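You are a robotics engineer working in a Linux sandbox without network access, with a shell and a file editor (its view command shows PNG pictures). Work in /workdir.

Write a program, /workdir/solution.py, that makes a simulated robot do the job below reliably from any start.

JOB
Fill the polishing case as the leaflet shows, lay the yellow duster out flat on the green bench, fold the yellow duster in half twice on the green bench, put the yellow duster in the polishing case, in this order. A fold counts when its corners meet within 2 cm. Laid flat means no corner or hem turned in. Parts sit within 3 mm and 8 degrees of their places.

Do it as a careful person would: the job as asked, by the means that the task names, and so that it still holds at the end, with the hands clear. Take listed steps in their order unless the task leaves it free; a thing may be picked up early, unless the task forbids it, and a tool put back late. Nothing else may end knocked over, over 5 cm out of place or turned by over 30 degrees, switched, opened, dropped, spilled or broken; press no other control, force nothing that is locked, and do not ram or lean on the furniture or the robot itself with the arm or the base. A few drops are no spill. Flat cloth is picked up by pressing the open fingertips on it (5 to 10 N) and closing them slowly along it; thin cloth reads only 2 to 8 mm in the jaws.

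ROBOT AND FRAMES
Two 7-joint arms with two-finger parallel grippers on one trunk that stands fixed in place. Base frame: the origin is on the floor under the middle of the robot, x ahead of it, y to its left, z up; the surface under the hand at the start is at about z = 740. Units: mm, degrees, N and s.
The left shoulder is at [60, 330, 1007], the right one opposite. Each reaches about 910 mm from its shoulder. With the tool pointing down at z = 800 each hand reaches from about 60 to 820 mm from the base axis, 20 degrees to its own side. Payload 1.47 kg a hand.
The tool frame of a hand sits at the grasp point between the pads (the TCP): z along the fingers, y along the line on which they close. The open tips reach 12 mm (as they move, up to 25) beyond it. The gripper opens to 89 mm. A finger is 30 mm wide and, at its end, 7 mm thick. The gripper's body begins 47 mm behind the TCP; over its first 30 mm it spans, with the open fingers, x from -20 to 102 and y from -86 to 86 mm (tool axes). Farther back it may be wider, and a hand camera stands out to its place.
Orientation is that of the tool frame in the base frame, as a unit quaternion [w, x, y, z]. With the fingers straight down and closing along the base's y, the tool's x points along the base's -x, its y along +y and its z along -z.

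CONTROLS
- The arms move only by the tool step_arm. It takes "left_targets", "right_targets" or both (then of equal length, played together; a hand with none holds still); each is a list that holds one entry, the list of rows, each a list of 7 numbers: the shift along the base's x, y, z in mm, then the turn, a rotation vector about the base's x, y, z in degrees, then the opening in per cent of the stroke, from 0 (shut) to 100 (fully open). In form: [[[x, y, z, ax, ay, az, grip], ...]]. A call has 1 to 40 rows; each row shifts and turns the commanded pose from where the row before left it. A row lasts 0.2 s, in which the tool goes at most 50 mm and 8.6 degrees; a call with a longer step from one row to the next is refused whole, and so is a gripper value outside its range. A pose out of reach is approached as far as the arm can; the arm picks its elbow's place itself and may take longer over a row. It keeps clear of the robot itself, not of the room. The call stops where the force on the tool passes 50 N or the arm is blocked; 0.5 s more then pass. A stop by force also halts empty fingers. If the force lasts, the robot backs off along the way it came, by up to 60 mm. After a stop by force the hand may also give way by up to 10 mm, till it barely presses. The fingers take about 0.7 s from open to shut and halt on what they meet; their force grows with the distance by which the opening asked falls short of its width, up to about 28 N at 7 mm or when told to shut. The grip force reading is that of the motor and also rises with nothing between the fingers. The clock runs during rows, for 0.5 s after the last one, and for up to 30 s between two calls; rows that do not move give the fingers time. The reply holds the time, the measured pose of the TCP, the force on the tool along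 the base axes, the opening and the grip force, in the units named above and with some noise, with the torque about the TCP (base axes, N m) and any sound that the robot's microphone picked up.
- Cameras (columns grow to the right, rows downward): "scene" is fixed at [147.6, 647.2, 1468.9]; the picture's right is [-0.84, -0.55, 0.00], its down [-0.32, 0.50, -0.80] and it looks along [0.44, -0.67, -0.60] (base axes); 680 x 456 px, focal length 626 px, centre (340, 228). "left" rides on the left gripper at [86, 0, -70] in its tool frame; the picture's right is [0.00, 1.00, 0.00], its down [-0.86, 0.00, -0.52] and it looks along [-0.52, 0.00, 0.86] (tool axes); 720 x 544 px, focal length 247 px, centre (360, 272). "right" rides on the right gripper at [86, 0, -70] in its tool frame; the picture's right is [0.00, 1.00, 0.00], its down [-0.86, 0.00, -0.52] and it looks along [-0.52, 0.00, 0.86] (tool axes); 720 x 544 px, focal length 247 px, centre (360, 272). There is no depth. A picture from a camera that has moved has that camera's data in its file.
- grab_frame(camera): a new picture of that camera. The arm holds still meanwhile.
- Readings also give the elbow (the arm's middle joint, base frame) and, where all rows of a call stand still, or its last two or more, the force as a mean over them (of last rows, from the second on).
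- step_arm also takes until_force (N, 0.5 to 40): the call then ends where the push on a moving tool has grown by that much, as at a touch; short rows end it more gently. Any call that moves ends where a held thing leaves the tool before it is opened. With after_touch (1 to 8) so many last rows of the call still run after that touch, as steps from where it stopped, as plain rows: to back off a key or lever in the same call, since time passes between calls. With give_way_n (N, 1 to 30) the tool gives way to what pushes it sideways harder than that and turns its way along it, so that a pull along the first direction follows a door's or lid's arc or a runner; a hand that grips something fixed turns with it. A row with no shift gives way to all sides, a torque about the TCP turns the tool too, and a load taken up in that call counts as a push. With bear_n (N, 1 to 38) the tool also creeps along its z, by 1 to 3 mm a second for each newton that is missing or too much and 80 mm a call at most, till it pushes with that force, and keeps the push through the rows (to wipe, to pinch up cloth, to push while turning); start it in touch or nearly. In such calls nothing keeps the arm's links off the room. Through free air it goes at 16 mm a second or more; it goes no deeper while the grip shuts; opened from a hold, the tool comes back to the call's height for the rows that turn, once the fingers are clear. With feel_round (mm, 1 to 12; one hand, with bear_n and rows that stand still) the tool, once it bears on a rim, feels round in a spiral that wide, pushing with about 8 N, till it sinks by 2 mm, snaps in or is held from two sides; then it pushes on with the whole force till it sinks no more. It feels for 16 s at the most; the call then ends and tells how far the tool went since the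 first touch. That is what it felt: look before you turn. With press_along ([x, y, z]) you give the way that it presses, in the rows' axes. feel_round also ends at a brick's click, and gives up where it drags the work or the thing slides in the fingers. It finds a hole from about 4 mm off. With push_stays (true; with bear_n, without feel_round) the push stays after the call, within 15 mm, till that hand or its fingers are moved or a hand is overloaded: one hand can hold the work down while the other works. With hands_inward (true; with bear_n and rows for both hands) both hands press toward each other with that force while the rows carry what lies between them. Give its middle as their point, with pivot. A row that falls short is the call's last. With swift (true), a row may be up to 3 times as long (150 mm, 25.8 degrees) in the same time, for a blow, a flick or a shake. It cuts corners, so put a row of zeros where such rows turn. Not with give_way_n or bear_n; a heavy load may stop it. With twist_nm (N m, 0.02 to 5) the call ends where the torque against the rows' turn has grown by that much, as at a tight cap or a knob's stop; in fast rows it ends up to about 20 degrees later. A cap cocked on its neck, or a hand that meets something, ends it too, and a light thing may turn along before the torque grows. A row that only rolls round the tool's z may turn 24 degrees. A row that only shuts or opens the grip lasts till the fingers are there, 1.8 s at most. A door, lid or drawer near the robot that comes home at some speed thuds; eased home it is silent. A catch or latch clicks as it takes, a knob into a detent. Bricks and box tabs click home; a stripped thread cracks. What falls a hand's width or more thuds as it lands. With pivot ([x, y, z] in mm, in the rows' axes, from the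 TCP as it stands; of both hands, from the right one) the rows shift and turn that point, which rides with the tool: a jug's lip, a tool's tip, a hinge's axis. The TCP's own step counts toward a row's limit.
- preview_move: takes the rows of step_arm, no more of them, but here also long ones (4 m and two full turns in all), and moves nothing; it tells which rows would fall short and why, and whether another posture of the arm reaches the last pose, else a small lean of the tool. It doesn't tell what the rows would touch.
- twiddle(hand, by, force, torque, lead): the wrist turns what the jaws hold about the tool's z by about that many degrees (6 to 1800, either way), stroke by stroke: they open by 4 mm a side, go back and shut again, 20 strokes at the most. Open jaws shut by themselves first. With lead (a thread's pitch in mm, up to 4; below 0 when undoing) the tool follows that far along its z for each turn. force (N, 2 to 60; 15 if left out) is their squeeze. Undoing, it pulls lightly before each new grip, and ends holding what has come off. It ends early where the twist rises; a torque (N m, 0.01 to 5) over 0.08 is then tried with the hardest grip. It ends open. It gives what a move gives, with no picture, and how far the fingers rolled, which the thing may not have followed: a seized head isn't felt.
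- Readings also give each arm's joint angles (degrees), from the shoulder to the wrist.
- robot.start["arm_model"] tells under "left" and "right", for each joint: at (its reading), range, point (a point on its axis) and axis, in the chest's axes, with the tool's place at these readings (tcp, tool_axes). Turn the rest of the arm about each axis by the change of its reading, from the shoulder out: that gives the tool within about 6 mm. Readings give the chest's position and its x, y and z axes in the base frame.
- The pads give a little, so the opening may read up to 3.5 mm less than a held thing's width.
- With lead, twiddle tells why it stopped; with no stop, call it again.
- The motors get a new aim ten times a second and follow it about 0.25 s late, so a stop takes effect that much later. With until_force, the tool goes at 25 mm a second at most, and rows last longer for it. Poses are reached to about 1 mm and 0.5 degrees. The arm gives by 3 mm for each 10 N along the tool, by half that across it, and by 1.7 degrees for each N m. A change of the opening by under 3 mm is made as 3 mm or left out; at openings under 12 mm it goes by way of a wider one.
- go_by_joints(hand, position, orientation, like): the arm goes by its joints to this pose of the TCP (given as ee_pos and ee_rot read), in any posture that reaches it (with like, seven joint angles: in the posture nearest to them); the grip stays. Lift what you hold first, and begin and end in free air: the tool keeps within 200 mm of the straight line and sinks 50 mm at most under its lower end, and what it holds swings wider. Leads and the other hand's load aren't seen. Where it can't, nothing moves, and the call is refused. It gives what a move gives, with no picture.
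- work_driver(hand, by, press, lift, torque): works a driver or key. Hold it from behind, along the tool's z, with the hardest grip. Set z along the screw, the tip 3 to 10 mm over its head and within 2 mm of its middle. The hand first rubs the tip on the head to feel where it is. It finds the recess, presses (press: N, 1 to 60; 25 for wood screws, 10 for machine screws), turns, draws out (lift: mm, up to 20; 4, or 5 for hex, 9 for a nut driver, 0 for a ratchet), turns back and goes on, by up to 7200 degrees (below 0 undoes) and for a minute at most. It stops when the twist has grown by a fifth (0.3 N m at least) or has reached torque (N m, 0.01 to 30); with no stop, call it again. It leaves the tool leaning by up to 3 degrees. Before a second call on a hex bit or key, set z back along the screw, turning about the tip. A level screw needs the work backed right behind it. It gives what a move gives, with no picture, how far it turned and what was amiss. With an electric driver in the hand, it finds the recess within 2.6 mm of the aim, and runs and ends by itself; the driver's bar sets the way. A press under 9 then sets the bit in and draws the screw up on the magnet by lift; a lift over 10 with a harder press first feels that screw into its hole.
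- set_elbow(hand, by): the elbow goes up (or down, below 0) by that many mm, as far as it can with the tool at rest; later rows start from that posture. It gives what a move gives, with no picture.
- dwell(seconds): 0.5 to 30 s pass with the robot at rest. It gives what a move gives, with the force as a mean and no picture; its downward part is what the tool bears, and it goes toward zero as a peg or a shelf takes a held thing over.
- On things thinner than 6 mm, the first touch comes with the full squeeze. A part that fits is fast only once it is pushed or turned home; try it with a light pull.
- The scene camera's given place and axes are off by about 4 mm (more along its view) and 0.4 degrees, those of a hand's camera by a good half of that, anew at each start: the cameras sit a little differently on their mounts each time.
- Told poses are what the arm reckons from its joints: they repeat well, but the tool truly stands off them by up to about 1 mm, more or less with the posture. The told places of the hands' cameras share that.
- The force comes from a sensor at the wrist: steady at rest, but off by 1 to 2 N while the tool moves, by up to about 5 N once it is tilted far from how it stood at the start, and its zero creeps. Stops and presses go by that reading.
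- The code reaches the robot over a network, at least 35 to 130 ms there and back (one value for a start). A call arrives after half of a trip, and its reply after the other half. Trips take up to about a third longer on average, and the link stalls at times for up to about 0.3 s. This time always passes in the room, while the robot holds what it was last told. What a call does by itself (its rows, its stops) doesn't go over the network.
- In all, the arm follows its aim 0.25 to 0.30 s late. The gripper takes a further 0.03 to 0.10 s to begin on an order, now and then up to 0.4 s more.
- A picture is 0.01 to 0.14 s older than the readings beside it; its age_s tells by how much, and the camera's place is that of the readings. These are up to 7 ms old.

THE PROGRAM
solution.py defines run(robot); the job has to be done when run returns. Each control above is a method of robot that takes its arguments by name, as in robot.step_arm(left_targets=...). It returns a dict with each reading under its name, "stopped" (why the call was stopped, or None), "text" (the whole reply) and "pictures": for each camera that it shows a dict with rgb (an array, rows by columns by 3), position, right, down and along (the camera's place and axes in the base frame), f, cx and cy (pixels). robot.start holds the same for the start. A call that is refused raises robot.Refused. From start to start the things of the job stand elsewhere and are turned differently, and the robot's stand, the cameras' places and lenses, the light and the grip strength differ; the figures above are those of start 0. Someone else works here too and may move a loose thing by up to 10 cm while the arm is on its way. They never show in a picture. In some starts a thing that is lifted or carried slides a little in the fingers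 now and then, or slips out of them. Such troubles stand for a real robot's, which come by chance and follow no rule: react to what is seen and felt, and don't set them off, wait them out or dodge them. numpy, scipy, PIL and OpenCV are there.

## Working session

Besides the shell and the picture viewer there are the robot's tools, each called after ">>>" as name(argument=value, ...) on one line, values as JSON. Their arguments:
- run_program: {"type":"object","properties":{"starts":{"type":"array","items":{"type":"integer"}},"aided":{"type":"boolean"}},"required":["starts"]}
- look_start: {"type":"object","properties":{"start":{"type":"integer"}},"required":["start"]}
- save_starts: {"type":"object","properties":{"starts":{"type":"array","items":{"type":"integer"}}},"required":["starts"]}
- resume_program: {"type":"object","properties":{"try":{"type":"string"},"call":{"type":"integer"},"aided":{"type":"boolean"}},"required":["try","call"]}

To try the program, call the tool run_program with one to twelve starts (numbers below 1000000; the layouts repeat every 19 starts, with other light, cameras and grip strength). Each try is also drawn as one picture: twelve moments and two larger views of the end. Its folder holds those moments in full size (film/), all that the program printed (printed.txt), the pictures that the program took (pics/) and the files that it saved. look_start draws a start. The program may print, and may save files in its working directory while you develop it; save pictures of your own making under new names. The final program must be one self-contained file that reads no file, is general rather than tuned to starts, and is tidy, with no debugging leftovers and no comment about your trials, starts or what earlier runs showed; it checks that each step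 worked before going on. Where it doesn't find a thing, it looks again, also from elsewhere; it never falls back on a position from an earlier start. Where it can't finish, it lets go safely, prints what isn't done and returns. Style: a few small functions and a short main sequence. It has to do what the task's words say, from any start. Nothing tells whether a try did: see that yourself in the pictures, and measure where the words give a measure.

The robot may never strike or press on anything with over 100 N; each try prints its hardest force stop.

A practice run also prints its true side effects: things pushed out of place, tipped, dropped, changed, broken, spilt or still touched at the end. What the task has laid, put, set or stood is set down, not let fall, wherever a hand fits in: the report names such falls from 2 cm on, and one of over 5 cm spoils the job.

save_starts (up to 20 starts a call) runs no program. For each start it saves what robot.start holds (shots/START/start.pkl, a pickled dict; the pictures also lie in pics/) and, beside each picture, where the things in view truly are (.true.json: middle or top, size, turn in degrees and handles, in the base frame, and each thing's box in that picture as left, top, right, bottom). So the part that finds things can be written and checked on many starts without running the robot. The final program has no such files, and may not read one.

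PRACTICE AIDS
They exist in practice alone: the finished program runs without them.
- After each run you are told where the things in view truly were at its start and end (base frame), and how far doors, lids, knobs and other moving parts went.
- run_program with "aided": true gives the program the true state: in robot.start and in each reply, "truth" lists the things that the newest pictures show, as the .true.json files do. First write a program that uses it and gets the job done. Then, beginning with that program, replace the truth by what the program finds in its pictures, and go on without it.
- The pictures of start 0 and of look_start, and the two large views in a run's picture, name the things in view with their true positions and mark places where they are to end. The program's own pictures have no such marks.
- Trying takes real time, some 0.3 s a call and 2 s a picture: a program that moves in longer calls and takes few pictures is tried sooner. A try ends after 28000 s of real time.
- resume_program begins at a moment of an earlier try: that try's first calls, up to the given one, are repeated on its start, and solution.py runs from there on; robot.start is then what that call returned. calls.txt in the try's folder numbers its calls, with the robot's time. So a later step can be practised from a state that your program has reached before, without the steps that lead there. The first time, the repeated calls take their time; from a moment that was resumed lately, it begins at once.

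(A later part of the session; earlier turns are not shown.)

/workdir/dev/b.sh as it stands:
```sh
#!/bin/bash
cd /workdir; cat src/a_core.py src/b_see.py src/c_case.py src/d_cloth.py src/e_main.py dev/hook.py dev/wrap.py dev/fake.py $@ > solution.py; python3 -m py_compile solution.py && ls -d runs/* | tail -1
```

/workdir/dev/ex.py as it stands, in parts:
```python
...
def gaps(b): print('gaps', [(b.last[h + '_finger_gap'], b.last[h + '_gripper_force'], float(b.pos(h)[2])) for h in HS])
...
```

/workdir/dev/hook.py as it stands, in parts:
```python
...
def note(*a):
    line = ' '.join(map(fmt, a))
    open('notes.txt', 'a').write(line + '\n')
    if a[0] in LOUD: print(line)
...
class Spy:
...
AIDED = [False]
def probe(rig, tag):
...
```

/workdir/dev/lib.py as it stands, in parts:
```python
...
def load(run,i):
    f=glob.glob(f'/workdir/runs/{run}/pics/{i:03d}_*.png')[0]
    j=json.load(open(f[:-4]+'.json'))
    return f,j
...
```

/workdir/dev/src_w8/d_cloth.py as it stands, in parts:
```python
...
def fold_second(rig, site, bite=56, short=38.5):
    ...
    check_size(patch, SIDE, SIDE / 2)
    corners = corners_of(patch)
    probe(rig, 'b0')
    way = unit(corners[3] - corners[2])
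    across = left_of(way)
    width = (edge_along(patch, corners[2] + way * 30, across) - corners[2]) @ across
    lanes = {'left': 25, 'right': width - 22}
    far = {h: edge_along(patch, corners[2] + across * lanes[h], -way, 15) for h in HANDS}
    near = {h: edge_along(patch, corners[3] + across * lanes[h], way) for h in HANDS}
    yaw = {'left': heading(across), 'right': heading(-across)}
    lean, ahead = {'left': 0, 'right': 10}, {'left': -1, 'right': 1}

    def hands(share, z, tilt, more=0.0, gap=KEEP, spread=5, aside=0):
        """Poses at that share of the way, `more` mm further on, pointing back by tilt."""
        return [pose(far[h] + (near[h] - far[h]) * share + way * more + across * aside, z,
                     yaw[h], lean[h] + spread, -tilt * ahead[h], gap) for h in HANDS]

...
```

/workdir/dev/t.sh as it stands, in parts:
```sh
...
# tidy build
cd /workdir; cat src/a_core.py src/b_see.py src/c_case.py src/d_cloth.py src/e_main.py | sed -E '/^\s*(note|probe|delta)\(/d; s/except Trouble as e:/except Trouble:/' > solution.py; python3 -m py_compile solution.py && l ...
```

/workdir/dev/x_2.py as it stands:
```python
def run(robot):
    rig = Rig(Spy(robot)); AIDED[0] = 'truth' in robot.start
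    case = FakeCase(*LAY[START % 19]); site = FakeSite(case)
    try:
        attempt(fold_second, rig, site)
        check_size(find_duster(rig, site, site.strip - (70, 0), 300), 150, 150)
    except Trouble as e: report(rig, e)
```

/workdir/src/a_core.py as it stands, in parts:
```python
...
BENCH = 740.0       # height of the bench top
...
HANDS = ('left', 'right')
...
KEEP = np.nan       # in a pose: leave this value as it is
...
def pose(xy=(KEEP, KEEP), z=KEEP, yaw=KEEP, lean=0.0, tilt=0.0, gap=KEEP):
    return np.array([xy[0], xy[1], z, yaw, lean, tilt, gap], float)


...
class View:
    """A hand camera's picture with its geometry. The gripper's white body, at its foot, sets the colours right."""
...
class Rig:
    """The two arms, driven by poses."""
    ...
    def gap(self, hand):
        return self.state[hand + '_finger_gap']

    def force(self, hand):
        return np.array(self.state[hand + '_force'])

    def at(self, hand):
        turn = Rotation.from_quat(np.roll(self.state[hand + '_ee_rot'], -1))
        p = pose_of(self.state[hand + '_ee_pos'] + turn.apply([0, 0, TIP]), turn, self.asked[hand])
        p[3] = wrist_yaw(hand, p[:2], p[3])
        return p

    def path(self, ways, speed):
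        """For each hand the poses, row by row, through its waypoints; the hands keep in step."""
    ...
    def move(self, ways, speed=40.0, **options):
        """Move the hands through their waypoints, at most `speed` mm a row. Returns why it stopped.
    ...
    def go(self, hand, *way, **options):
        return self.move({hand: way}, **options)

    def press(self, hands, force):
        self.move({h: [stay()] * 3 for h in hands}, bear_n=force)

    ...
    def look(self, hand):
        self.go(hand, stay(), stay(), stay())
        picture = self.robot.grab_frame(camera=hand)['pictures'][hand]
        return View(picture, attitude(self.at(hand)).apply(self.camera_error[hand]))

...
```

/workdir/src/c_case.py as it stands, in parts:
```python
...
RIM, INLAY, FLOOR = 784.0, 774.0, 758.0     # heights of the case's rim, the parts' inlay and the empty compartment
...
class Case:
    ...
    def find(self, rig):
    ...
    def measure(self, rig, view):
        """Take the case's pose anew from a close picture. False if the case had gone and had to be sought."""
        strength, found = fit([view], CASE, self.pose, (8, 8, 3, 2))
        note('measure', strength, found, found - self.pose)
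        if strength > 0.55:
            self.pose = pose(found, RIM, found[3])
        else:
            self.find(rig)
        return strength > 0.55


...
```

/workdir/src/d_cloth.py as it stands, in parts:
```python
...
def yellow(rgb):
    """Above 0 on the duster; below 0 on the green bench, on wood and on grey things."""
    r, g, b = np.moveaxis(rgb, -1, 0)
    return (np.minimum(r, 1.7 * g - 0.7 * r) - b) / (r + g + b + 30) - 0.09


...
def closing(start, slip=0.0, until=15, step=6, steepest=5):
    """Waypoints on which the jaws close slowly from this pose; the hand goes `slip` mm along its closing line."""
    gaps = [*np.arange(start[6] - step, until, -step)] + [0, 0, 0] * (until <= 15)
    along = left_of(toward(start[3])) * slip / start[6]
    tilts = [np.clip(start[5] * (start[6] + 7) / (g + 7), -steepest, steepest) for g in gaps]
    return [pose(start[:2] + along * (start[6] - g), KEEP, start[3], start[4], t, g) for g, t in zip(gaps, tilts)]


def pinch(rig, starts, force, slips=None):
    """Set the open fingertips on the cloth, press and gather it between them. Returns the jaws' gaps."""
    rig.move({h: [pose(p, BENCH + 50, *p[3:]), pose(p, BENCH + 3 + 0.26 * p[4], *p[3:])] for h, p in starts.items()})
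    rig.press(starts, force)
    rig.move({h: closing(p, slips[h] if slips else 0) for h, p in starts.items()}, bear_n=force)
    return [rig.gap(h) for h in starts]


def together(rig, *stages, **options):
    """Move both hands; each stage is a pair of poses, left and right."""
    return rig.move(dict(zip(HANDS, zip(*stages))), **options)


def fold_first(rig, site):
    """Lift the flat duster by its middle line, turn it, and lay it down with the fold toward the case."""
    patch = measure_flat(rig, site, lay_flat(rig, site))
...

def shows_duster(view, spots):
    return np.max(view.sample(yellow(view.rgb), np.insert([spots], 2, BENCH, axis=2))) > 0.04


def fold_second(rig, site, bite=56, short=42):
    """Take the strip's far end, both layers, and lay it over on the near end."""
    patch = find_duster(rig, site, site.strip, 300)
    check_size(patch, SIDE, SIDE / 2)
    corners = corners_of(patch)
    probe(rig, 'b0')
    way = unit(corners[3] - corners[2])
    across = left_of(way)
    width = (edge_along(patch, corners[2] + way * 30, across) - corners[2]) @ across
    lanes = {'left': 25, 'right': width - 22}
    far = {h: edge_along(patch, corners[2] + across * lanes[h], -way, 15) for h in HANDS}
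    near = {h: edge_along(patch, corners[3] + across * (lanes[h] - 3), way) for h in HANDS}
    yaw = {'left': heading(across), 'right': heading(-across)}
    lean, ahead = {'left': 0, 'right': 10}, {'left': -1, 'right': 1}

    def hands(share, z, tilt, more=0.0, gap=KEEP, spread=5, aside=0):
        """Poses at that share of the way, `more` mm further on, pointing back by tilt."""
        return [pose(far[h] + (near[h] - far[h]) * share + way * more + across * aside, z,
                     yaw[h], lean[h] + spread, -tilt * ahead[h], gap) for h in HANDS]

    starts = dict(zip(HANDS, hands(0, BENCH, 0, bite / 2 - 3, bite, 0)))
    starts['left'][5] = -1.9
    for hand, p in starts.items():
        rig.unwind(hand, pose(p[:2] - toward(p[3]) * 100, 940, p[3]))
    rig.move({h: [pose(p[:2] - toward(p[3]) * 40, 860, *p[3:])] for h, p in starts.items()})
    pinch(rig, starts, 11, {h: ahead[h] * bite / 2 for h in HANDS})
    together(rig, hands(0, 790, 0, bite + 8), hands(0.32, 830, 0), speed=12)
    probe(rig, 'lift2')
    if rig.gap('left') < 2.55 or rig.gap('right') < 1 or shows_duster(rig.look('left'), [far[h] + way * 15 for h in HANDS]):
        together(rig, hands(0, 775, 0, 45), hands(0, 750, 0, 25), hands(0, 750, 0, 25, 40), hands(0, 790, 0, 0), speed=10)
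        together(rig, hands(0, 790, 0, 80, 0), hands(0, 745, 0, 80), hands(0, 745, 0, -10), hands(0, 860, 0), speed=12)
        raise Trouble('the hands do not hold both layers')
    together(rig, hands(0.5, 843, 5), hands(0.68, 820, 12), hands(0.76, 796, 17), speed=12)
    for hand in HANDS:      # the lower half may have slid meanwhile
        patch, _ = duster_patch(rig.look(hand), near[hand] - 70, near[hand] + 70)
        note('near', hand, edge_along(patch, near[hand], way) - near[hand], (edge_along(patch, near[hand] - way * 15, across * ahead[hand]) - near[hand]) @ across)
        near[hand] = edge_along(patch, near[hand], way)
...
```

```bash
cd /workdir; cat dev/hook.py dev/wrap.py dev/fake.py; cat dev/e28.py; cat dev/lp.py; sed -n 1,80p runs/172_start77/notes.txt | tail -40; sed -n 240,275p runs/172_start77/calls.txt | cut -c1-200
```

```text
import os, re
TRUTH = {}
NAMES = {'blue': 'blue compound bar', 'red': 'red compound bar', 'white': 'white compound bar', 'wheel': 'hard buffing wheel'}
def fmt(a):
    if isinstance(a, np.ndarray): return str([round(float(v), 1) for v in a.ravel() if not np.isnan(v)])
    if isinstance(a, tuple): return ' '.join(map(fmt, a))
    if isinstance(a, (float, np.floating)): return '%.2f' % a
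    return str(a)
QUIET = ()
def note(*a):
    line = ' '.join(map(fmt, a))
    open('notes.txt', 'a').write(line + '\n')
    if a[0] in LOUD: print(line)
LOUD = ('felt', 'touched', 'force stop', 'TROUBLE')
class Spy:
    def __init__(s, r): s.r = r
    def __getattr__(s, k): return getattr(s.r, k)
    n = 0
    def step_arm(s, **kw):
        rep = s.r.step_arm(**kw)
        import inspect as I
        names = [f.function for f in I.stack(0)[2:7] if f.function not in ('move', 'go', 'play', 'together', 'press', 'rise')]
        open('joints.txt', 'a').write('%.0f %s %s\n' % (rep['time_s'], names[0], ' | '.join('%s g%.1f %s' % (np.round(rep[h + '_ee_pos']).astype(int).tolist(), rep[h + '_finger_gap'], np.round(rep[h + '_joint angles']).astype(int).tolist()) for h in HANDS).replace(',', '') + ' ' + str(rep['stopped'] or '')))
        return rep
    def grab_frame(s, **kw):
        rep = s.r.grab_frame(**kw)
        for t in rep.get('truth', []): TRUTH[t['name'], 'top' in t] = t
        return rep
def truth(name):
    t = TRUTH.get((NAMES[name], False))
    return np.full(3, np.nan) if t is None else np.array([*t['centre'][:2], t['foot_top_z'][1]])
def TC(): return np.array(TRUTH['yellow duster', False]['own_corners'], float)
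def tc(tag, patch=None):
    if ('yellow duster', False) not in TRUTH: return
    c = TC(); sp = max(np.linalg.norm(a - b) for a in c for b in c)
    if tag == 'flat': s = 'seen-true %s area %.2f' % ((corners_of(patch) - c[:, :2]).round().astype(int).tolist(), len(patch) / 9e4)
    elif tag.startswith('fold1'):
        e = unit((c[2] + c[3] - c[0] - c[1])[:2]); f = lambda v: (round(v[:2] @ e), round(v[:2] @ left_of(e)))
        s = 'bottom-top near %s far %s len %.0f' % (f(c[1] - c[0]), f(c[2] - c[3]), np.linalg.norm(c[3] - c[0]))
    else: s = 'spread %.0f B1,T2,B2-T1 %s' % (sp, str((c[[1, 3, 2]] - c[0]).round().astype(int).tolist()).replace(' ', ''))
    print(tag, s)
RUN, START = map(int, re.search(r'(\d+)_start(\d+)', os.getcwd()).groups())
def report(rig, e):
    note('TROUBLE', e); print('TROUBLE', e, [rig.at(h).round().astype(int).tolist() for h in HANDS], [l[60:] for l in rig.state['text'].split('\n') if 'reach' in l])
P = dict()
AIDED = [False]
def probe(rig, tag):
    if not AIDED[0]: return
    rig.robot.grab_frame(camera='left'); c = TC(); g = '%.1f %.1f' % (rig.gap('left'), rig.gap('right'))
    if tag == 'hang1': print(tag, g, 'B-T z near %.0f far %.0f' % (c[1, 2] - c[0, 2], c[2, 2] - c[3, 2]))
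    elif tag == 'lift2': print(tag, g, str((c[2:] - rig.at('left')[:3]).round().astype(int).tolist()).replace(' ', ''), end='; ')
    elif tag in ('shut', 'laid'): print(tag, g, str((c[[1, 3, 2]] - c[0]).round().astype(int).tolist()).replace(' ', ''), end='; ')
    elif tag == 'b0': LAST[0] = c
    elif tag == 'b': print('b', str((c - LAST[0])[:2, :2].round().astype(int).tolist()).replace(' ', ''), end='; ')
    elif tag == 'let2': print(str((c[[1, 3, 2]] - c[0]).round().astype(int).tolist()).replace(' ', ''), end='; ')
LAST = [None]
def delta(rig, tag):
    if not AIDED[0]: return
    rig.robot.grab_frame(camera='right'); c = TC(); d = np.vstack([c[[0, 3, 2]] - c[1], c[1]])[:, :2]
    if tag: print(tag, '%.1f %.1f' % (rig.gap('left'), rig.gap('right')), '|'.join('%d,%d' % tuple(v) for v in (d - LAST[0]).round()), end='; ')
    LAST[0] = d
def joints(rig, tag):
    note('joints', tag, *[np.array(rig.state[h + '_joint angles']).round() for h in HANDS])
def held_error(rig, part, gripped):
    t = TRUTH.get((NAMES[part.name], False))
    return t and (np.array(t['centre']) - place((0, 0, part.size[2] / 2), carried(part.pose, gripped, rig.at('right'))), t['tilt'])
def wrap(name, after):
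    f = globals()[name]
    def g(*a, **k):
        try: r = f(*a, **k)
        except Trouble as e:
            print('TROUBLE in', name, e); raise
        after(r, *a); return r
    globals()[name] = g
wrap('take', lambda r, *a: None); wrap('insert', lambda r, *a: None); wrap('set_down', lambda r, *a: print('set down', end='; '))
wrap('slide', lambda r, *a: print('s', end=''))
wrap('measure_flat', lambda r, *a: len(r) > 6e4 and tc('flat', r))
_cs = check_size
def check_size(patch, length, width):
    print('size', np.round(sorted(cv2.minAreaRect(patch.astype(np.float32))[1])).tolist(), round(len(patch) / length / width, 2), end=' ')
    tc('fold1' if length > width else 'fold2'); _cs(patch, length, width)
wrap('pinch', lambda r, rig, *a: print('pinch %.1f %.1f' % (rig.gap('left'), rig.gap('right')), end='; '))
_ci = check_in_case
def check_in_case(rig, case):
    try: _ci(rig, case)
    finally: tc('case')
class FakeCase(Case):
    def __init__(s, x, y): s.pose = pose((x, y), RIM, 180); s.front = x - 229
class FakeSite:
    def __init__(s, case):
        s.front, s.free_from = case.front, case.pose[1] + 165
        x = np.clip(case.front + 40, 285, 375)
        s.corner = np.array([x, max(s.free_from + 30, -60)]); s.strip = np.array([max(x + 160, 475), max(s.free_from + 65, -25) + 75])
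LAY = {0:(534,-265),2:(534,-265),8:(534,-265),10:(534,-265),1:(584,-365),3:(484,-215),6:(484,-215),14:(484,-215),17:(484,-215),4:(584,-215),5:(484,-165),18:(484,-165),7:(584,-315),9:(584,-265),13:(584,-265),11:(534,-315),15:(534,-315),12:(534,-165),16:(434,-265)}
import cv2,glob,json,sys,numpy as np
ims=[]
for r in sys.argv[1:]:
    r=r.replace('_','_start')
    fs=[f for f in sorted(glob.glob(f'runs/{r}/pics/*_left.json')) if 905<json.load(open(f))['position'][2]<930 and json.load(open(f))['position'][0]>430]
    f=fs[0][:-4]+'png'; im=np.ascontiguousarray(cv2.imread(f)[60:400,160:560]); cv2.putText(im,r+' '+f[-12:-9],(5,14),0,0.5,(0,0,255),1); ims.append(im)
while len(ims)%3: ims.append(ims[0]*0)
cv2.imwrite('dev/a.png',np.vstack([np.hstack(ims[i:i+3]) for i in range(0,len(ims),3)]))
# last N pictures of a run: lp.py run N cols scale [crop]
import cv2,glob,numpy as np,sys
d=sys.argv[1].replace('_','_start'); fs=[f for f in sorted(glob.glob(f'runs/{d}/pics/*.png')) if '/000_' not in f]
sel=eval(sys.argv[2]); fs=fs[-sel:] if isinstance(sel,int) else [fs[i] for i in sel]
cols=int(sys.argv[3]); sc=float(sys.argv[4]); crop=eval(sys.argv[5]) if len(sys.argv)>5 else (0,456,20,700)
ims=[]
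for f in fs:
    im=cv2.imread(f); im=cv2.copyMakeBorder(im,0,544-im.shape[0],0,720-im.shape[1],0)
    im=np.ascontiguousarray(im[crop[0]:crop[1],crop[2]:crop[3]]); im=cv2.resize(im,None,fx=sc,fy=sc,interpolation=cv2.INTER_AREA if sc<1 else cv2.INTER_CUBIC)
    cv2.putText(im,f.split('/')[-1][:5],(5,14),0,0.5,(0,0,255),1); ims.append(im)
while len(ims)%cols: ims.append(ims[0]*0)
cv2.imwrite('dev/a.png',np.vstack([np.hstack(ims[i:i+cols]) for i in range(0,len(ims),cols)]))
shut 30.00
measure 0.93 [596.8, -357.9, 784.2, 181.8, 0.0, 0.0] [-0.3, -1.8, 0.2, -0.1, 0.0, 0.0]
held [0.4, -0.2, 0.0] 0 30.00
down [0.3, 0.5, 12.9]
felt [-0.6, 0.1, 0.1]
inspect red 0.94 0.00 22 30 62
red 22 30 62 [564.0, -457.3, 838.5, 181.8, 0.0, 0.0] [0.0, -0.3, 2.5]
inspect white 0.92 0.36 22 30 62
white 22 30 62 [390.0, -190.0, 802.7, 97.8, 0.0, 0.0] [-0.0, -1.0, 0.7]
grip True [390.0, -190.0, 776.7, -82.2, -0.0, 0.0, 42.0]
shut 30.00
measure 0.84 [596.2, -358.4, 784.2, 181.8, 0.0, 0.0] [-0.6, -0.5, 0.2, -0.0, 0.0, 0.0]
held [0.5, 0.0, -0.8] 0 30.00
down [0.4, 0.1, 0.5]
inspect white 0.93 0.00 22 30 62
white 22 30 62 [523.0, -458.7, 838.5, 181.8, 0.0, 0.0] [-1.0, -0.7, 2.5]
inspect wheel 0.86 16.44 54 54 20
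inspect wheel 0.84 1.00 54 54 20
wheel 54 54 20 [439.2, -457.9, 771.8, -110.5, 0.0, 0.0] [0.2, -0.9, -0.2]
grip True [439.2, -457.9, 758.8, 159.5, 0.0, 0.0, 66.0]
shut 53.40
measure 0.90 [595.9, -358.8, 784.3, 181.8, 0.0, 0.0] [-0.3, -0.4, 0.3, 0.1, 0.0, 0.0]
held [-0.4, -0.9, 0.6] 1 53.40
down [0.9, 1.2, -0.2]
inspect wheel 0.74 1.41 54 54 20
wheel 54 54 20 [661.6, -455.2, 793.3, 16.6, 0.0, 0.0] [-0.4, -1.2, -0.7]
inspect blue 0.95 1.41 22 30 62
blue 22 30 62 [604.3, -455.7, 837.3, 181.7, 0.0, 0.0] [0.3, -0.7, 1.3]
inspect red 0.94 0.00 22 30 62
red 22 30 62 [564.0, -457.3, 838.0, 181.6, 0.0, 0.0] [-0.0, -0.3, 2.0]
inspect white 0.94 0.00 22 30 62
white 22 30 62 [523.1, -458.8, 839.5, 181.6, 0.0, 0.0] [-0.9, -0.8, 3.5]
inspect wheel 0.77 0.00 54 54 20
wheel 54 54 20 [661.6, -455.2, 794.1, 174.2, 0.0, 0.0] [-0.4, -1.2, 0.1]
near left [-7.6, -0.8] -21.52
near right [-2.8, -0.3] 14.48
measure 1.05 [596.3, -358.3, 783.6, 181.8, 0.0, 0.0] [0.5, 0.5, -0.4, -0.0, 0.0, 0.0]
edge [9.4, -311.3] 85.52
edge [2.0, -3.1] 90.58
in case [-82.0, -78.0] [81.0, 89.0]
240 382.1 s step_arm
241 387.6 s step_arm
242 391.5 s step_arm
243 392.8 s step_arm
244 394.1 s step_arm
245 397.1 s step_arm
246 398.7 s step_arm
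247 399.9 s step_arm
248 400.0 s grab_frame
249 400.3 s grab_frame
250 401.6 s go_by_joints
251 403.8 s go_by_joints
252 405.8 s step_arm
253 408.2 s step_arm
254 409.4 s step_arm
255 411.8 s step_arm
256 414.4 s step_arm
257 414.5 s grab_frame
258 415.8 s step_arm
259 415.9 s grab_frame
260 419.9 s step_arm
261 421.1 s step_arm
262 421.2 s grab_frame
263 422.5 s step_arm
264 422.6 s grab_frame
265 424.2 s step_arm
266 424.3 s grab_frame
267 426.6 s step_arm
268 427.7 s step_arm
269 427.7 s grab_frame
270 431.4 s step_arm
271 432.6 s step_arm
272 433.8 s step_arm
273 434.6 s step_arm
274 437.7 s step_arm
275 438.9 s step_arm
```

```bash
cd /workdir; mkdir -p dev/src_w9; cp src/* dev/src_w9/
python3 - <<'E'
import re
p='src/d_cloth.py'; s=open(p).read()
s=s.replace("across * (lanes[h] - 3), way)","across * lanes[h], way)")
open(p,'w').write(s)
p='src/c_case.py'; s=open(p).read()
s=s.replace("""        if strength > 0.55:
            self.pose = pose(found, RIM, found[3])
        else:
            self.find(rig)
        return strength > 0.55
""","""        there = strength > 0.55 and np.linalg.norm(found[:2] - self.pose[:2]) < 6
        if there:
            self.pose = pose(found, RIM, found[3])
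        else:
            self.find(rig)
        return there
""")
open(p,'w').write(s)
E
grep -h measure runs/172_*/notes.txt runs/157_*/notes.txt 2>/dev/null | awk '{print $2, $9,$10,$11}' | sort | head -70; python3 dev/e28.py 172_77 172_84 172_88 172_83 172_94 172_201
```

```text
0.83 [0.3, -0.5, -0.4,
0.83 [17.1, -8.2, -0.3,
0.84 [-0.6, -0.5, 0.2,
0.84 [0.0, 0.3, 0.0,
0.87 [1.2, 0.4, 0.1,
0.88 [0.7, -0.1, 1.3,
0.88 [13.5, 9.1, -6.2,
0.90 [-0.1, -0.2, -0.8,
0.90 [-0.3, -0.4, 0.3,
0.91 [0.0, 0.0, -0.9,
0.92 [-0.9, 1.3, -0.9,
0.93 [-0.3, -1.8, 0.2,
0.94 [-0.6, 0.0, -0.1,
0.95 [-0.2, 0.6, -0.4,
0.96 [-0.2, 0.8, -0.8,
0.96 [-0.8, 0.3, 0.0,
0.97 [-0.4, 0.2, 0.2,
0.97 [-0.9, 0.4, 0.8,
0.97 [2.0, -0.4, -0.2,
0.98 [-0.2, 0.3, -0.3,
0.99 [-0.4, 0.1, -0.5,
0.99 [-0.9, 0.1, -1.5,
0.99 [0.1, -0.2, 1.1,
0.99 [0.3, -0.0, -0.0,
1.00 [0.8, -1.7, -0.7,
1.01 [-0.3, 0.3, -0.0,
1.01 [0.2, 0.4, 1.0,
1.03 [0.2, -0.0, -0.8,
1.03 [0.8, 0.1, -0.2,
1.03 [1.0, 0.0, -0.4,
1.04 [-0.5, 0.0, -1.3,
1.05 [0.5, 0.5, -0.4,
1.08 [0.4, -0.7, 0.0,
1.11 [0.4, -0.6, 0.7,
1.12 [1.0, 0.1, 0.1,
the stopped in row
```

View /workdir/dev/a.png

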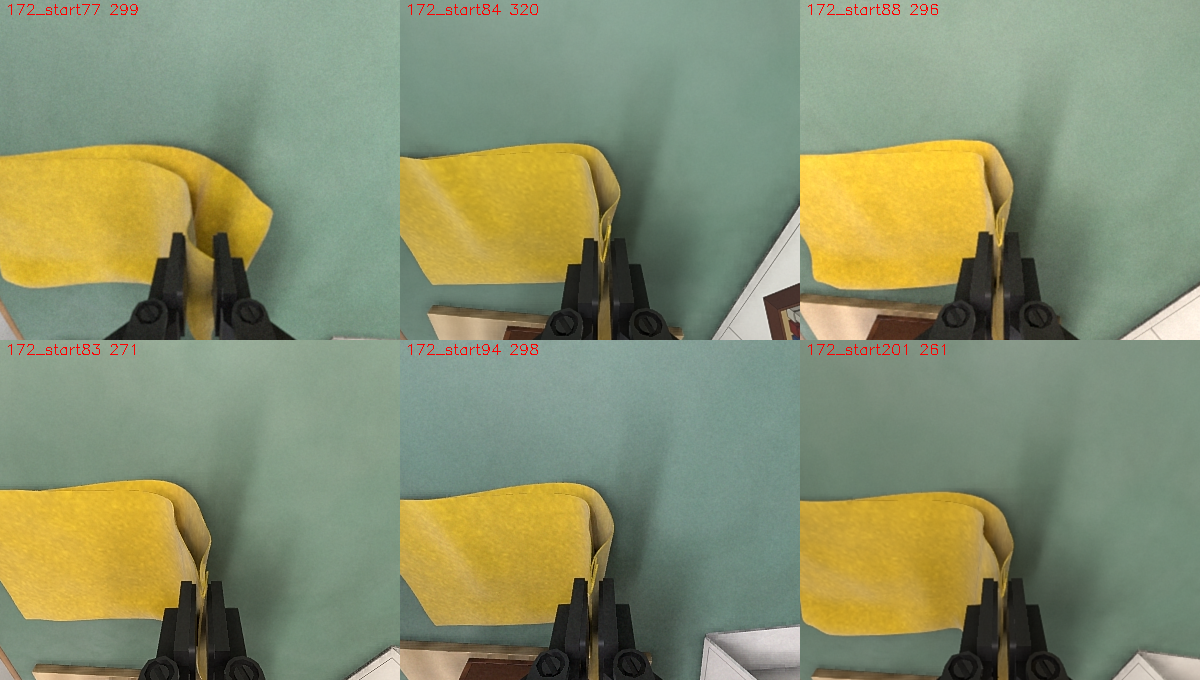

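```bash
cd /workdir; cat > dev/x_u.py <<'E'
def run(robot):
    rig = Rig(Spy(robot)); AIDED[0] = 'truth' in robot.start
    rig.asked = {h: 0 for h in HANDS}
    h = max(HANDS, key=rig.gap)
    def show(t): print(t, '%.1f %.1f' % (rig.gap('left'), rig.gap('right')), rig.at(h).round(1).tolist(), rig.force(h))
    show('start')
    VARIANT
    way = np.array([-1., 0])
    rig.move({k: [pose(rig.at(k)[:2] + way * 8, 790, KEEP, rig.at(k)[4] + 5, 0), pose(rig.at(k)[:2] + way * 40, 830, KEEP, rig.at(k)[4] + 5, 0)] for k in HANDS}, speed=12)
    show('lift'); probe(rig, 'lift2'); rig.look(h)
E
cat > dev/u.sh <<'E'
#!/bin/bash
cd /workdir; python3 - "$1" <<'F'
import sys
open('dev/x_u_.py','w').write(open('dev/x_u.py').read().replace('VARIANT', sys.argv[1].replace('\\n','\n    ')))
F
dev/b.sh dev/x_u_.py
E
chmod +x dev/u.sh; dev/u.sh 'for k in range(3):\n    rig.go(h, stay(24), stay(), stay(18), stay(12), stay(0), stay(), stay(), bear_n=5); show("re")\n    if rig.gap(h) < 8: break'
```

```text
runs/172_start94
```

>>> resume_program(try="172_start77", call=255, aided=true)

```text
start 77: the program ran to its end; ended at 438 s after 7 calls; force stops 0; side effects: lk duster is still touched; picture: runs/173_start77/film.png
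truly, at the start (base frame, mm): white compound bar middle [390.0, -189.0, 771.0], turned -172.0 degrees; red compound bar middle [431.0, -245.0, 783.0], turned -28.0 degrees; blue compound bar middle [379.0, -531.0, 771.0], turned -52.0 degrees; hard buffing wheel middle [423.0, -460.0, 762.0], turned -90.0 degrees; yellow duster middle [714.0, 233.0, 753.0], its own corners [[601.0, 157.0, 741.0], [819.0, 162.0, 741.0], [814.0, 319.0, 741.0], [613.0, 317.0, 741.0]], 40% lying open; green bench top [745.0, -292.0, 740.0], turned -90.0 degrees; polishing case top [584.0, -317.0, 758.0], turned -90.0 degrees; polishing board middle [542.0, -365.0, 746.0], turned -90.0 degrees; polishing case middle [584.0, -365.0, 779.0], turned -90.0 degrees; polishing leaflet middle [878.0, -342.0, 873.0], turned -88.0 degrees
truly, at the end (base frame, mm): white compound bar middle [524.0, -458.0, 805.0], turned 92.0 degrees; red compound bar middle [564.0, -457.0, 805.0], turned -88.0 degrees; yellow duster middle [516.0, 21.0, 762.0], its own corners [[363.0, 70.0, 741.0], [373.0, 69.0, 741.0], [606.0, 24.0, 741.0], [586.0, 99.0, 855.0]], 41% lying open; polishing case top [595.0, -310.0, 758.0], turned -88.0 degrees; polishing board middle [556.0, -358.0, 746.0], turned -88.0 degrees; polishing case middle [597.0, -358.0, 779.0], turned -88.0 degrees; polishing leaflet middle [878.0, -342.0, 873.0], turned -88.0 degrees
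truly, parts that move: brown carton right bottom flap turns from 90 (shut) to 0 (open) degrees: -0 at the start, -0 to -0 on the way, -0 at the end
start 12.9 7.4 [628.1, 77.8, 742.2, 276.1, 0.2, -4.3, 0.0] [ 2.3 -0.7 10. ]
re 12.9 7.4 [625.1, 77.8, 742.3, 276.1, 0.2, -5.0, 0.0] [-0.5 -1.4  5.3]
re 12.1 7.4 [625.1, 78.0, 742.3, 276.4, 0.3, -5.1, 0.0] [-0.2 -1.1  5.1]
re 11.7 7.4 [624.9, 78.0, 742.3, 276.4, 0.4, -4.9, 0.0] [-0.7 -1.3  5.3]
lift 11.7 4.7 [583.3, 79.0, 825.8, 276.2, 5.0, -0.1, 0.0] [ 0.4 -3.2 -0.7]
lift2 11.7 4.7 [[23,-55,-85],[3,20,29]];
```

```bash
cd /workdir; dev/u.sh 'p = rig.at(h); sg = {"left": -1, "right": 1}[h]\nfor k in range(3):\n    g = rig.gap(h); a = left_of(toward(p[3])) * sg / 2; now = rig.at(h)\n    rig.go(h, *[pose(now[:2] - a * (w - g), KEEP, p[3], p[4], -1.9 * 63 / (w + 7) * (w > 20) - 5 * (w <= 20), w) for w in np.linspace(g, 56, 8)[1:]], stay(), bear_n=11); show("open"); probe(rig, "lift2"); rig.look(h)\n    rig.go(h, *closing(rig.at(h), sg * 28), bear_n=11); show("re")\n    if rig.gap(h) < 8: break'
```

```text
runs/173_start77
```

>>> resume_program(try="172_start77", call=255, aided=true)

```text
start 77: the program ran to its end; ended at 422 s after 9 calls; force stops 0; side effects: lk duster is still touched; picture: runs/174_start77/film.png
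truly, at the start (base frame, mm): white compound bar middle [390.0, -189.0, 771.0], turned -172.0 degrees; red compound bar middle [431.0, -245.0, 783.0], turned -28.0 degrees; blue compound bar middle [379.0, -531.0, 771.0], turned -52.0 degrees; hard buffing wheel middle [423.0, -460.0, 762.0], turned -90.0 degrees; yellow duster middle [714.0, 233.0, 753.0], its own corners [[601.0, 157.0, 741.0], [819.0, 162.0, 741.0], [814.0, 319.0, 741.0], [613.0, 317.0, 741.0]], 40% lying open; green bench top [745.0, -292.0, 740.0], turned -90.0 degrees; polishing case top [584.0, -317.0, 758.0], turned -90.0 degrees; polishing board middle [542.0, -365.0, 746.0], turned -90.0 degrees; polishing case middle [584.0, -365.0, 779.0], turned -90.0 degrees; polishing leaflet middle [878.0, -342.0, 873.0], turned -88.0 degrees
truly, at the end (base frame, mm): white compound bar middle [524.0, -458.0, 805.0], turned 92.0 degrees; red compound bar middle [564.0, -457.0, 805.0], turned -88.0 degrees; yellow duster middle [510.0, 22.0, 766.0], its own corners [[357.0, 68.0, 741.0], [368.0, 66.0, 741.0], [576.0, 99.0, 817.0], [577.0, 87.0, 833.0]], 39% lying open; polishing case top [595.0, -310.0, 758.0], turned -88.0 degrees; polishing board middle [556.0, -358.0, 746.0], turned -88.0 degrees; polishing case middle [597.0, -358.0, 779.0], turned -88.0 degrees; polishing leaflet middle [878.0, -342.0, 873.0], turned -88.0 degrees
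start 12.9 7.4 [628.1, 77.8, 742.2, 276.1, 0.2, -4.3, 0.0] [ 2.3 -0.7 10. ]
open 58.1 7.4 [645.3, 79.3, 737.8, 276.1, -0.1, -3.0, 56.0] [-3.9 -0.8 11. ]
lift2 58.1 7.4 [[19,25,3],[13,23,9]]; re 5.9 7.4 [622.3, 76.3, 742.3, 276.4, 0.3, -4.0, 0.0] [ 2.6 -1.1 11.2]
lift 2.3 5.1 [576.6, 78.3, 819.2, 276.1, 4.9, -0.8, 0.0] [-0.1 -2.  -0.9]
lift2 2.3 5.1 [[-2,21,-2],[0,9,14]];
```

```bash
cd /workdir; python3 dev/lp.py 174_77 4 2 1.3 '(100,420,160,560)'; grep -h -o "lift2 [0-9.]* [0-9.]* [^;]*" runs/1[5-7]*/printed.txt | sort | uniq | head -80
```

```text
lift2 11.7 4.7 [[23,-55,-85],[3,20,29]]
lift2 12.2 3.6 [[36,-44,-73],[4,22,15]]
lift2 12.9 4.7 [[55,-26,-74],[3,24,25]]
lift2 2.3 5.1 [[-2,21,-2],[0,9,14]]
lift2 2.8 3.6 [[-1,26,-2],[0,15,36]]
lift2 3.9 2.0 [[-1,19,-4],[-1,23,3]]
lift2 4.0 12.0 [[-1,17,-1],[-1,22,1]]
lift2 4.3 2.4 [[-1,25,-4],[-1,28,5]]
lift2 4.5 11.5 [[-1,18,-3],[-1,22,2]]
lift2 4.5 2.0 [[-1,19,-3],[-1,20,1]]
lift2 4.7 3.5 [[-2,16,-2],[-1,22,3]]
lift2 4.8 11.6 [[-2,22,-3],[-2,27,3]]
lift2 4.8 3.6 [[-2,25,-1],[-1,20,1]]
lift2 4.8 4.0 [[-1,25,-2],[-1,25,2]]
lift2 4.9 11.0 [[-1,23,-3],[-1,27,2]]
lift2 4.9 3.1 [[-1,23,-3],[-1,27,5]]
lift2 5.7 12.4 [[0,25,-5],[-1,29,6]]
lift2 5.9 3.7 [[-3,25,-7],[6,21,18]]
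lift2 5.9 4.0 [[-1,23,-3],[0,24,3]]
lift2 58.1 7.4 [[19,25,3],[13,23,9]]
lift2 6.1 3.6 [[-2,26,-4],[0,29,4]]
lift2 6.7 3.5 [[-3,25,-5],[7,26,13]]
```

View /workdir/dev/a.png

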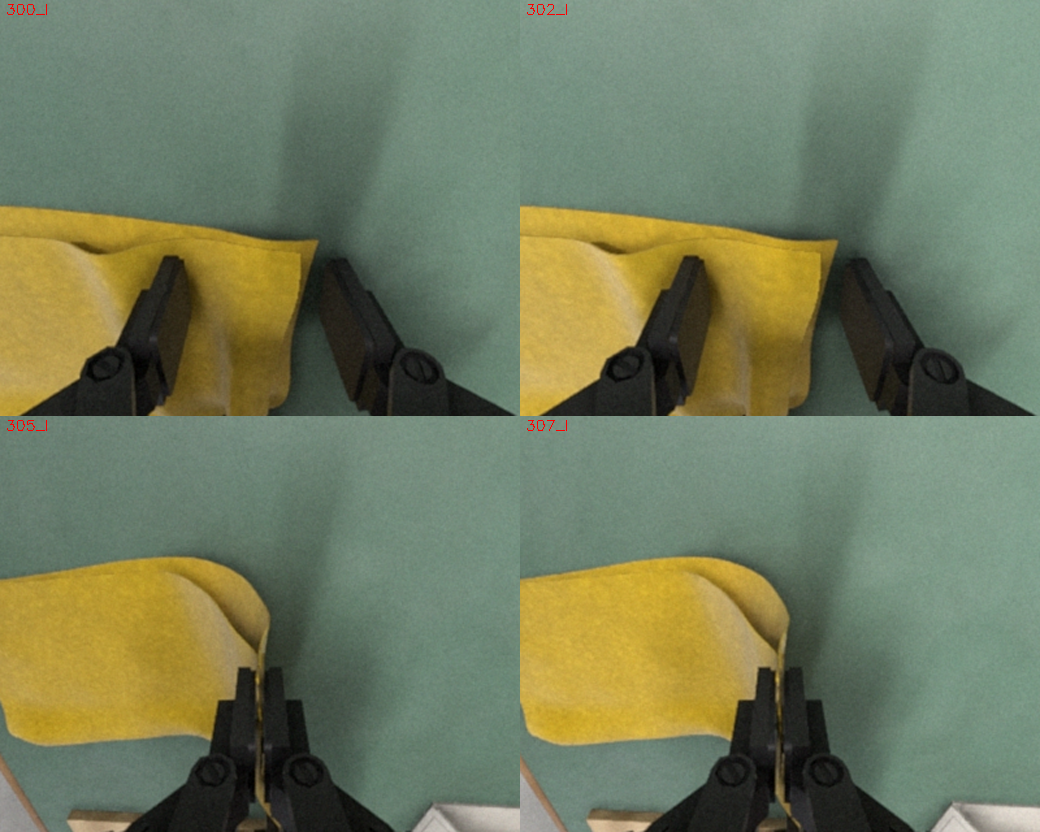

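```bash
cd /workdir; python3 - <<'E'
p='src/d_cloth.py'; s=open(p).read()
old=s[s.index("def pinch("):s.index("def together(")]
new='''def pinch(rig, starts, force, slips=None):
    """Set the open fingertips on the cloth, press and gather it between them. Returns the jaws' gaps."""
    rig.move({h: [pose(p, BENCH + 50, *p[3:]), pose(p, BENCH + 3 + 0.26 * p[4], *p[3:])] for h, p in starts.items()})
    rig.press(starts, force)
    ways = {h: closing(p, slips[h] if slips else 0) for h, p in starts.items()}
    rig.move(ways, bear_n=force)
    for _ in range(2):
        if rig.gap('left') > 9:     # cloth wedged crosswise keeps the jaws from holding the open edge's lower layer
            note('TROUBLE', 'jam', rig.gap('left'))
            rig.go('left', *ways['left'][-4::-1], pose(starts['left'], KEEP, *starts['left'][3:]), bear_n=force)
            rig.go('left', *ways['left'], bear_n=force)
    return [rig.gap(h) for h in starts]


'''
s=s.replace(old,new)
old=s[s.index("def shows_duster("):s.index("def fold_second(")]
new='''def layer_left_behind(view):
    """Whether cloth shows beyond the left hand's fingers, which have lifted the strip's end and moved on."""
    column = int(view.centre[0]) + 38
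    return np.sum(yellow(view.rgb[150:330, column:column + 90]) > 0.06) > 100


'''
s=s.replace(old,new)
s=s.replace("""rig.gap('left') < 2.55 or rig.gap('right') < 1 or shows_duster(rig.look('left'), [far[h] + way * 15 for h in HANDS]):""","""min(map(rig.gap, HANDS)) < 1 or layer_left_behind(rig.look('left')):""")
open(p,'w').write(s)
E
cat > dev/e29.py <<'E'
import glob,json,sys,numpy as np,cv2,os
src=''.join(open('src/'+f).read() for f in ('a_core.py','b_see.py','d_cloth.py')); exec(src)
for d in sorted(glob.glob('runs/1[3-7]*')):
    fs=[f for f in sorted(glob.glob(d+'/pics/*_left.json')) if 905<json.load(open(f))['position'][2]<930 and json.load(open(f))['position'][0]>430 and json.load(open(f))['right'][0]>0.9 and '000_' not in f]
    if not fs or not os.path.exists(d+'/printed.txt'): continue
    j=json.load(open(fs[0])); j['rgb']=cv2.imread(fs[0][:-4]+'png')[...,::-1]
    v=View(j); y=yellow(v.rgb[150:330,360:500])>0.06
    t=open(d+'/printed.txt').read(); i=t.find('lift2')
    print(d[5:], np.sum(y[:,37:127]), np.nonzero(y.sum(0)>5)[0].max(initial=0), t[i:i+44] if i>=0 else '')
E
python3 dev/e29.py
```

```text
134_start1 0 15 lift2 4.6 2.3 B2, T2 - tips [[-1, 21, -3], [
134_start4 0 7 lift2 4.3 3.6 B2, T2 - tips [[-2, 20, -3], [
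134_start40 0 5 lift2 6.5 4.0 B2, T2 - tips [[-1, 20, -4], [
134_start54 0 0 lift2 2.8 11.6 B2, T2 - tips [[-2, 21, -2], 
137_start1 0 13 lift2 4.2 2.3 B2, T2 - tips [[-1, 18, -3], [
138_start4 0 8 lift2 5.9 2.3 B2, T2 - tips [[-1, 27, -3], [
139_start1 0 15 lift2 4.6 2.3 B2, T2 - tips [[0, 20, -2], [0
140_start26 3181 79 lift2 2.3 2.1 [[71,-18,-59],[-3,23,0]]; [[4,
140_start47 0 9 lift2 5.9 2.3 [[-2,21,-2],[-2,22,2]]; [[11,-
140_start54 0 2 lift2 4.4 2.4 [[-2,20,-2],[-1,24,2]]; [[6,-8
141_start1 0 14 lift2 4.6 2.7 [[0,20,-2],[0,24,3]]; b [[-2,-
145_start1 0 12 lift2 4.6 2.3 [[0,21,-2],[0,25,3]]; TROUBLE 
146_start57 0 14 lift2 3.8 2.9 [[-1,17,-3],[-1,21,3]]; b [[-4
146_start58 0 6 lift2 5.3 2.7 [[-1,24,-2],[-1,27,3]]; b [[-1
146_start59 0 7 lift2 4.5 3.5 [[-1,17,-2],[-1,21,3]]; b [[-7
146_start60 0 0 lift2 4.5 1.5 [[-1,18,-2],[-1,22,3]]; b [[8,
151_start1 0 11 lift2 4.9 11.0 [[-1,23,-3],[-1,27,2]]; b [[-
152_start40 0 4 lift2 5.9 4.0 [[-1,23,-3],[0,24,3]]; b [[5,1
153_start62 0 0 lift2 2.8 3.6 [[-1,26,-2],[0,15,36]]; TROUBL
153_start63 0 3 lift2 4.0 12.0 [[-1,17,-1],[-1,22,1]]; b [[-
153_start64 0 1 lift2 6.1 3.6 [[-2,26,-4],[0,29,4]]; b [[6,-
153_start69 0 4 lift2 4.5 2.0 [[-1,19,-3],[-1,20,1]]; b [[-1
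154_start61 0 9 lift2 6.7 3.5 [[-3,25,-5],[7,26,13]]; b [[9,
154_start65 0 0 lift2 4.9 3.1 [[-1,23,-3],[-1,27,5]]; b [[7,
154_start70 0 6 lift2 4.5 11.5 [[-1,18,-3],[-1,22,2]]; b [[-
154_start73 0 0 lift2 5.9 3.7 [[-3,25,-7],[6,21,18]]; b [[6,
154_start74 336 43 lift2 12.2 3.6 [[36,-44,-73],[4,22,15]]; b [
157_start193 0 1 
157_start195 0 7 
157_start199 0 5 
157_start200 0 0 
172_start201 0 6 lift2 3.9 2.0 [[-1,19,-4],[-1,23,3]]; b [[-2
172_start204 0 4 lift2 4.7 3.5 [[-2,16,-2],[-1,22,3]]; b [[0,
172_start77 1815 68 lift2 12.9 4.7 [[55,-26,-74],[3,24,25]]; b [
172_start83 0 8 lift2 4.8 4.0 [[-1,25,-2],[-1,25,2]]; b [[7,
172_start84 0 8 lift2 5.7 12.4 [[0,25,-5],[-1,29,6]]; b [[4,
172_start88 0 1 lift2 4.8 11.6 [[-2,22,-3],[-2,27,3]]; b [[4
172_start94 0 14 lift2 4.3 2.4 [[-1,25,-4],[-1,28,5]]; b [[8,
173_start77 0 35 lift2 11.7 4.7 [[23,-55,-85],[3,20,29]]; 
174_start77 0 0 lift2 58.1 7.4 [[19,25,3],[13,23,9]]; re 5.9
```

```bash
cd /workdir; python3 - <<'E'
p='src/d_cloth.py'; s=open(p).read()
s=s.replace("int(view.centre[0]) + 38","int(view.centre[0]) + 25")
s=s.replace("min(map(rig.gap, HANDS)) < 1 or layer_left","not 1 < rig.gap('left') < 9 or rig.gap('right') < 1 or layer_left")
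open(p,'w').write(s)
E
sed -i 's/37:127/24:114/' dev/e29.py; python3 dev/e29.py | awk '$2>0'; dev/b.sh dev/x_2.py; sed -n 236,246p runs/172_start77/calls.txt; tail -30 runs/172_start77/joints.txt | head -3; grep -n "fold_first" runs/172_start77/joints.txt | tail -2
```

```text
140_start26 3993 79 lift2 2.3 2.1 [[71,-18,-59],[-3,23,0]]; [[4,
154_start74 1171 43 lift2 12.2 3.6 [[36,-44,-73],[4,22,15]]; b [
172_start77 2795 68 lift2 12.9 4.7 [[55,-26,-74],[3,24,25]]; b [
173_start77 478 35 lift2 11.7 4.7 [[23,-55,-85],[3,20,29]]; 
runs/174_start77
236 370.4 s go_by_joints
237 371.4 s step_arm
238 373.0 s step_arm
239 374.2 s step_arm
240 382.1 s step_arm
241 387.6 s step_arm
242 391.5 s step_arm
243 392.8 s step_arm
244 394.1 s step_arm
245 397.1 s step_arm
246 398.7 s step_arm
444 park [376 64 884] g0.0 [77 -8 -38 140 -3 43 138] | [360 -520 1024] g88.9 [-9 -26 -20 131 -9 74 66] 
445 look_from [376 64 974] g0.0 [77 -17 -36 131 -8 59 143] | [360 -520 1024] g88.9 [-9 -26 -20 131 -9 74 66] 
447 look_from [430 324 974] g0.0 [62 -33 -52 134 -27 71 115] | [361 -521 1024] g88.9 [-9 -26 -20 131 -9 74 66] 
192:394 fold_first [677 -21 844] g40.6 [28 62 4 42 -4 76 39] | [419 -64 843] g40.2 [34 4 -2 137 24 35 5] 
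193:397 fold_first [595 180 984] g40.6 [26 16 -12 94 4 70 104] | [435 -100 984] g40.2 [28 -6 3 121 1 65 111] 
```

>>> resume_program(try="172_start77", call=245, aided=true)

```text
start 77: the program ran to its end; ended at 491 s after 56 calls; force stops 0; side effects: none; picture: runs/175_start77/film.png
truly, at the start (base frame, mm): white compound bar middle [390.0, -189.0, 771.0], turned -172.0 degrees; red compound bar middle [431.0, -245.0, 783.0], turned -28.0 degrees; blue compound bar middle [379.0, -531.0, 771.0], turned -52.0 degrees; hard buffing wheel middle [423.0, -460.0, 762.0], turned -90.0 degrees; yellow duster middle [714.0, 233.0, 753.0], its own corners [[601.0, 157.0, 741.0], [819.0, 162.0, 741.0], [814.0, 319.0, 741.0], [613.0, 317.0, 741.0]], 40% lying open; green bench top [745.0, -292.0, 740.0], turned -90.0 degrees; polishing case top [584.0, -317.0, 758.0], turned -90.0 degrees; polishing board middle [542.0, -365.0, 746.0], turned -90.0 degrees; polishing case middle [584.0, -365.0, 779.0], turned -90.0 degrees; polishing leaflet middle [878.0, -342.0, 873.0], turned -88.0 degrees
truly, at the end (base frame, mm): blue compound bar middle [604.0, -455.0, 805.0], turned -88.0 degrees; hard buffing wheel middle [662.0, -454.0, 784.0], turned -65.0 degrees; yellow duster middle [462.0, 4.0, 744.0], its own corners [[386.0, 67.0, 742.0], [398.0, 61.0, 741.0], [394.0, 81.0, 748.0], [390.0, 80.0, 748.0]], 29% lying open; green bench top [745.0, -292.0, 740.0], turned -90.0 degrees; polishing case top [595.0, -310.0, 758.0], turned -88.0 degrees; polishing board middle [556.0, -358.0, 746.0], turned -88.0 degrees; polishing case middle [597.0, -358.0, 779.0], turned -88.0 degrees
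truly, parts that move: brown carton right bottom flap turns from 90 (shut) to 0 (open) degrees: -0 at the start, -0 to -0 on the way, -0 at the end
size [158.0, 319.0] 0.99 fold1 bottom-top near (11, -2) far (11, -1) len 302
TROUBLE jam 12.90
TROUBLE jam 12.90
pinch 11.3 5.1; lift2 10.9 5.1 [[6,24,-7],[2,18,5]]; TROUBLE the hands do not hold both layers
size [155.0, 309.0] 0.97 fold1 bottom-top near (9, -3) far (3, 0) len 301
pinch 5.9 3.9; lift2 5.5 3.9 [[-1,24,-2],[-1,25,5]]; b [[2,-10],[5,-9]]; [[12,-4,-1],[3,12,9],[8,12,10]]; size [155.0, 163.0] 1.07 fold2 spread 22 B1,T2,B2-T1 [[12,-6,-1],[4,13,6],[8,14,6]]
```

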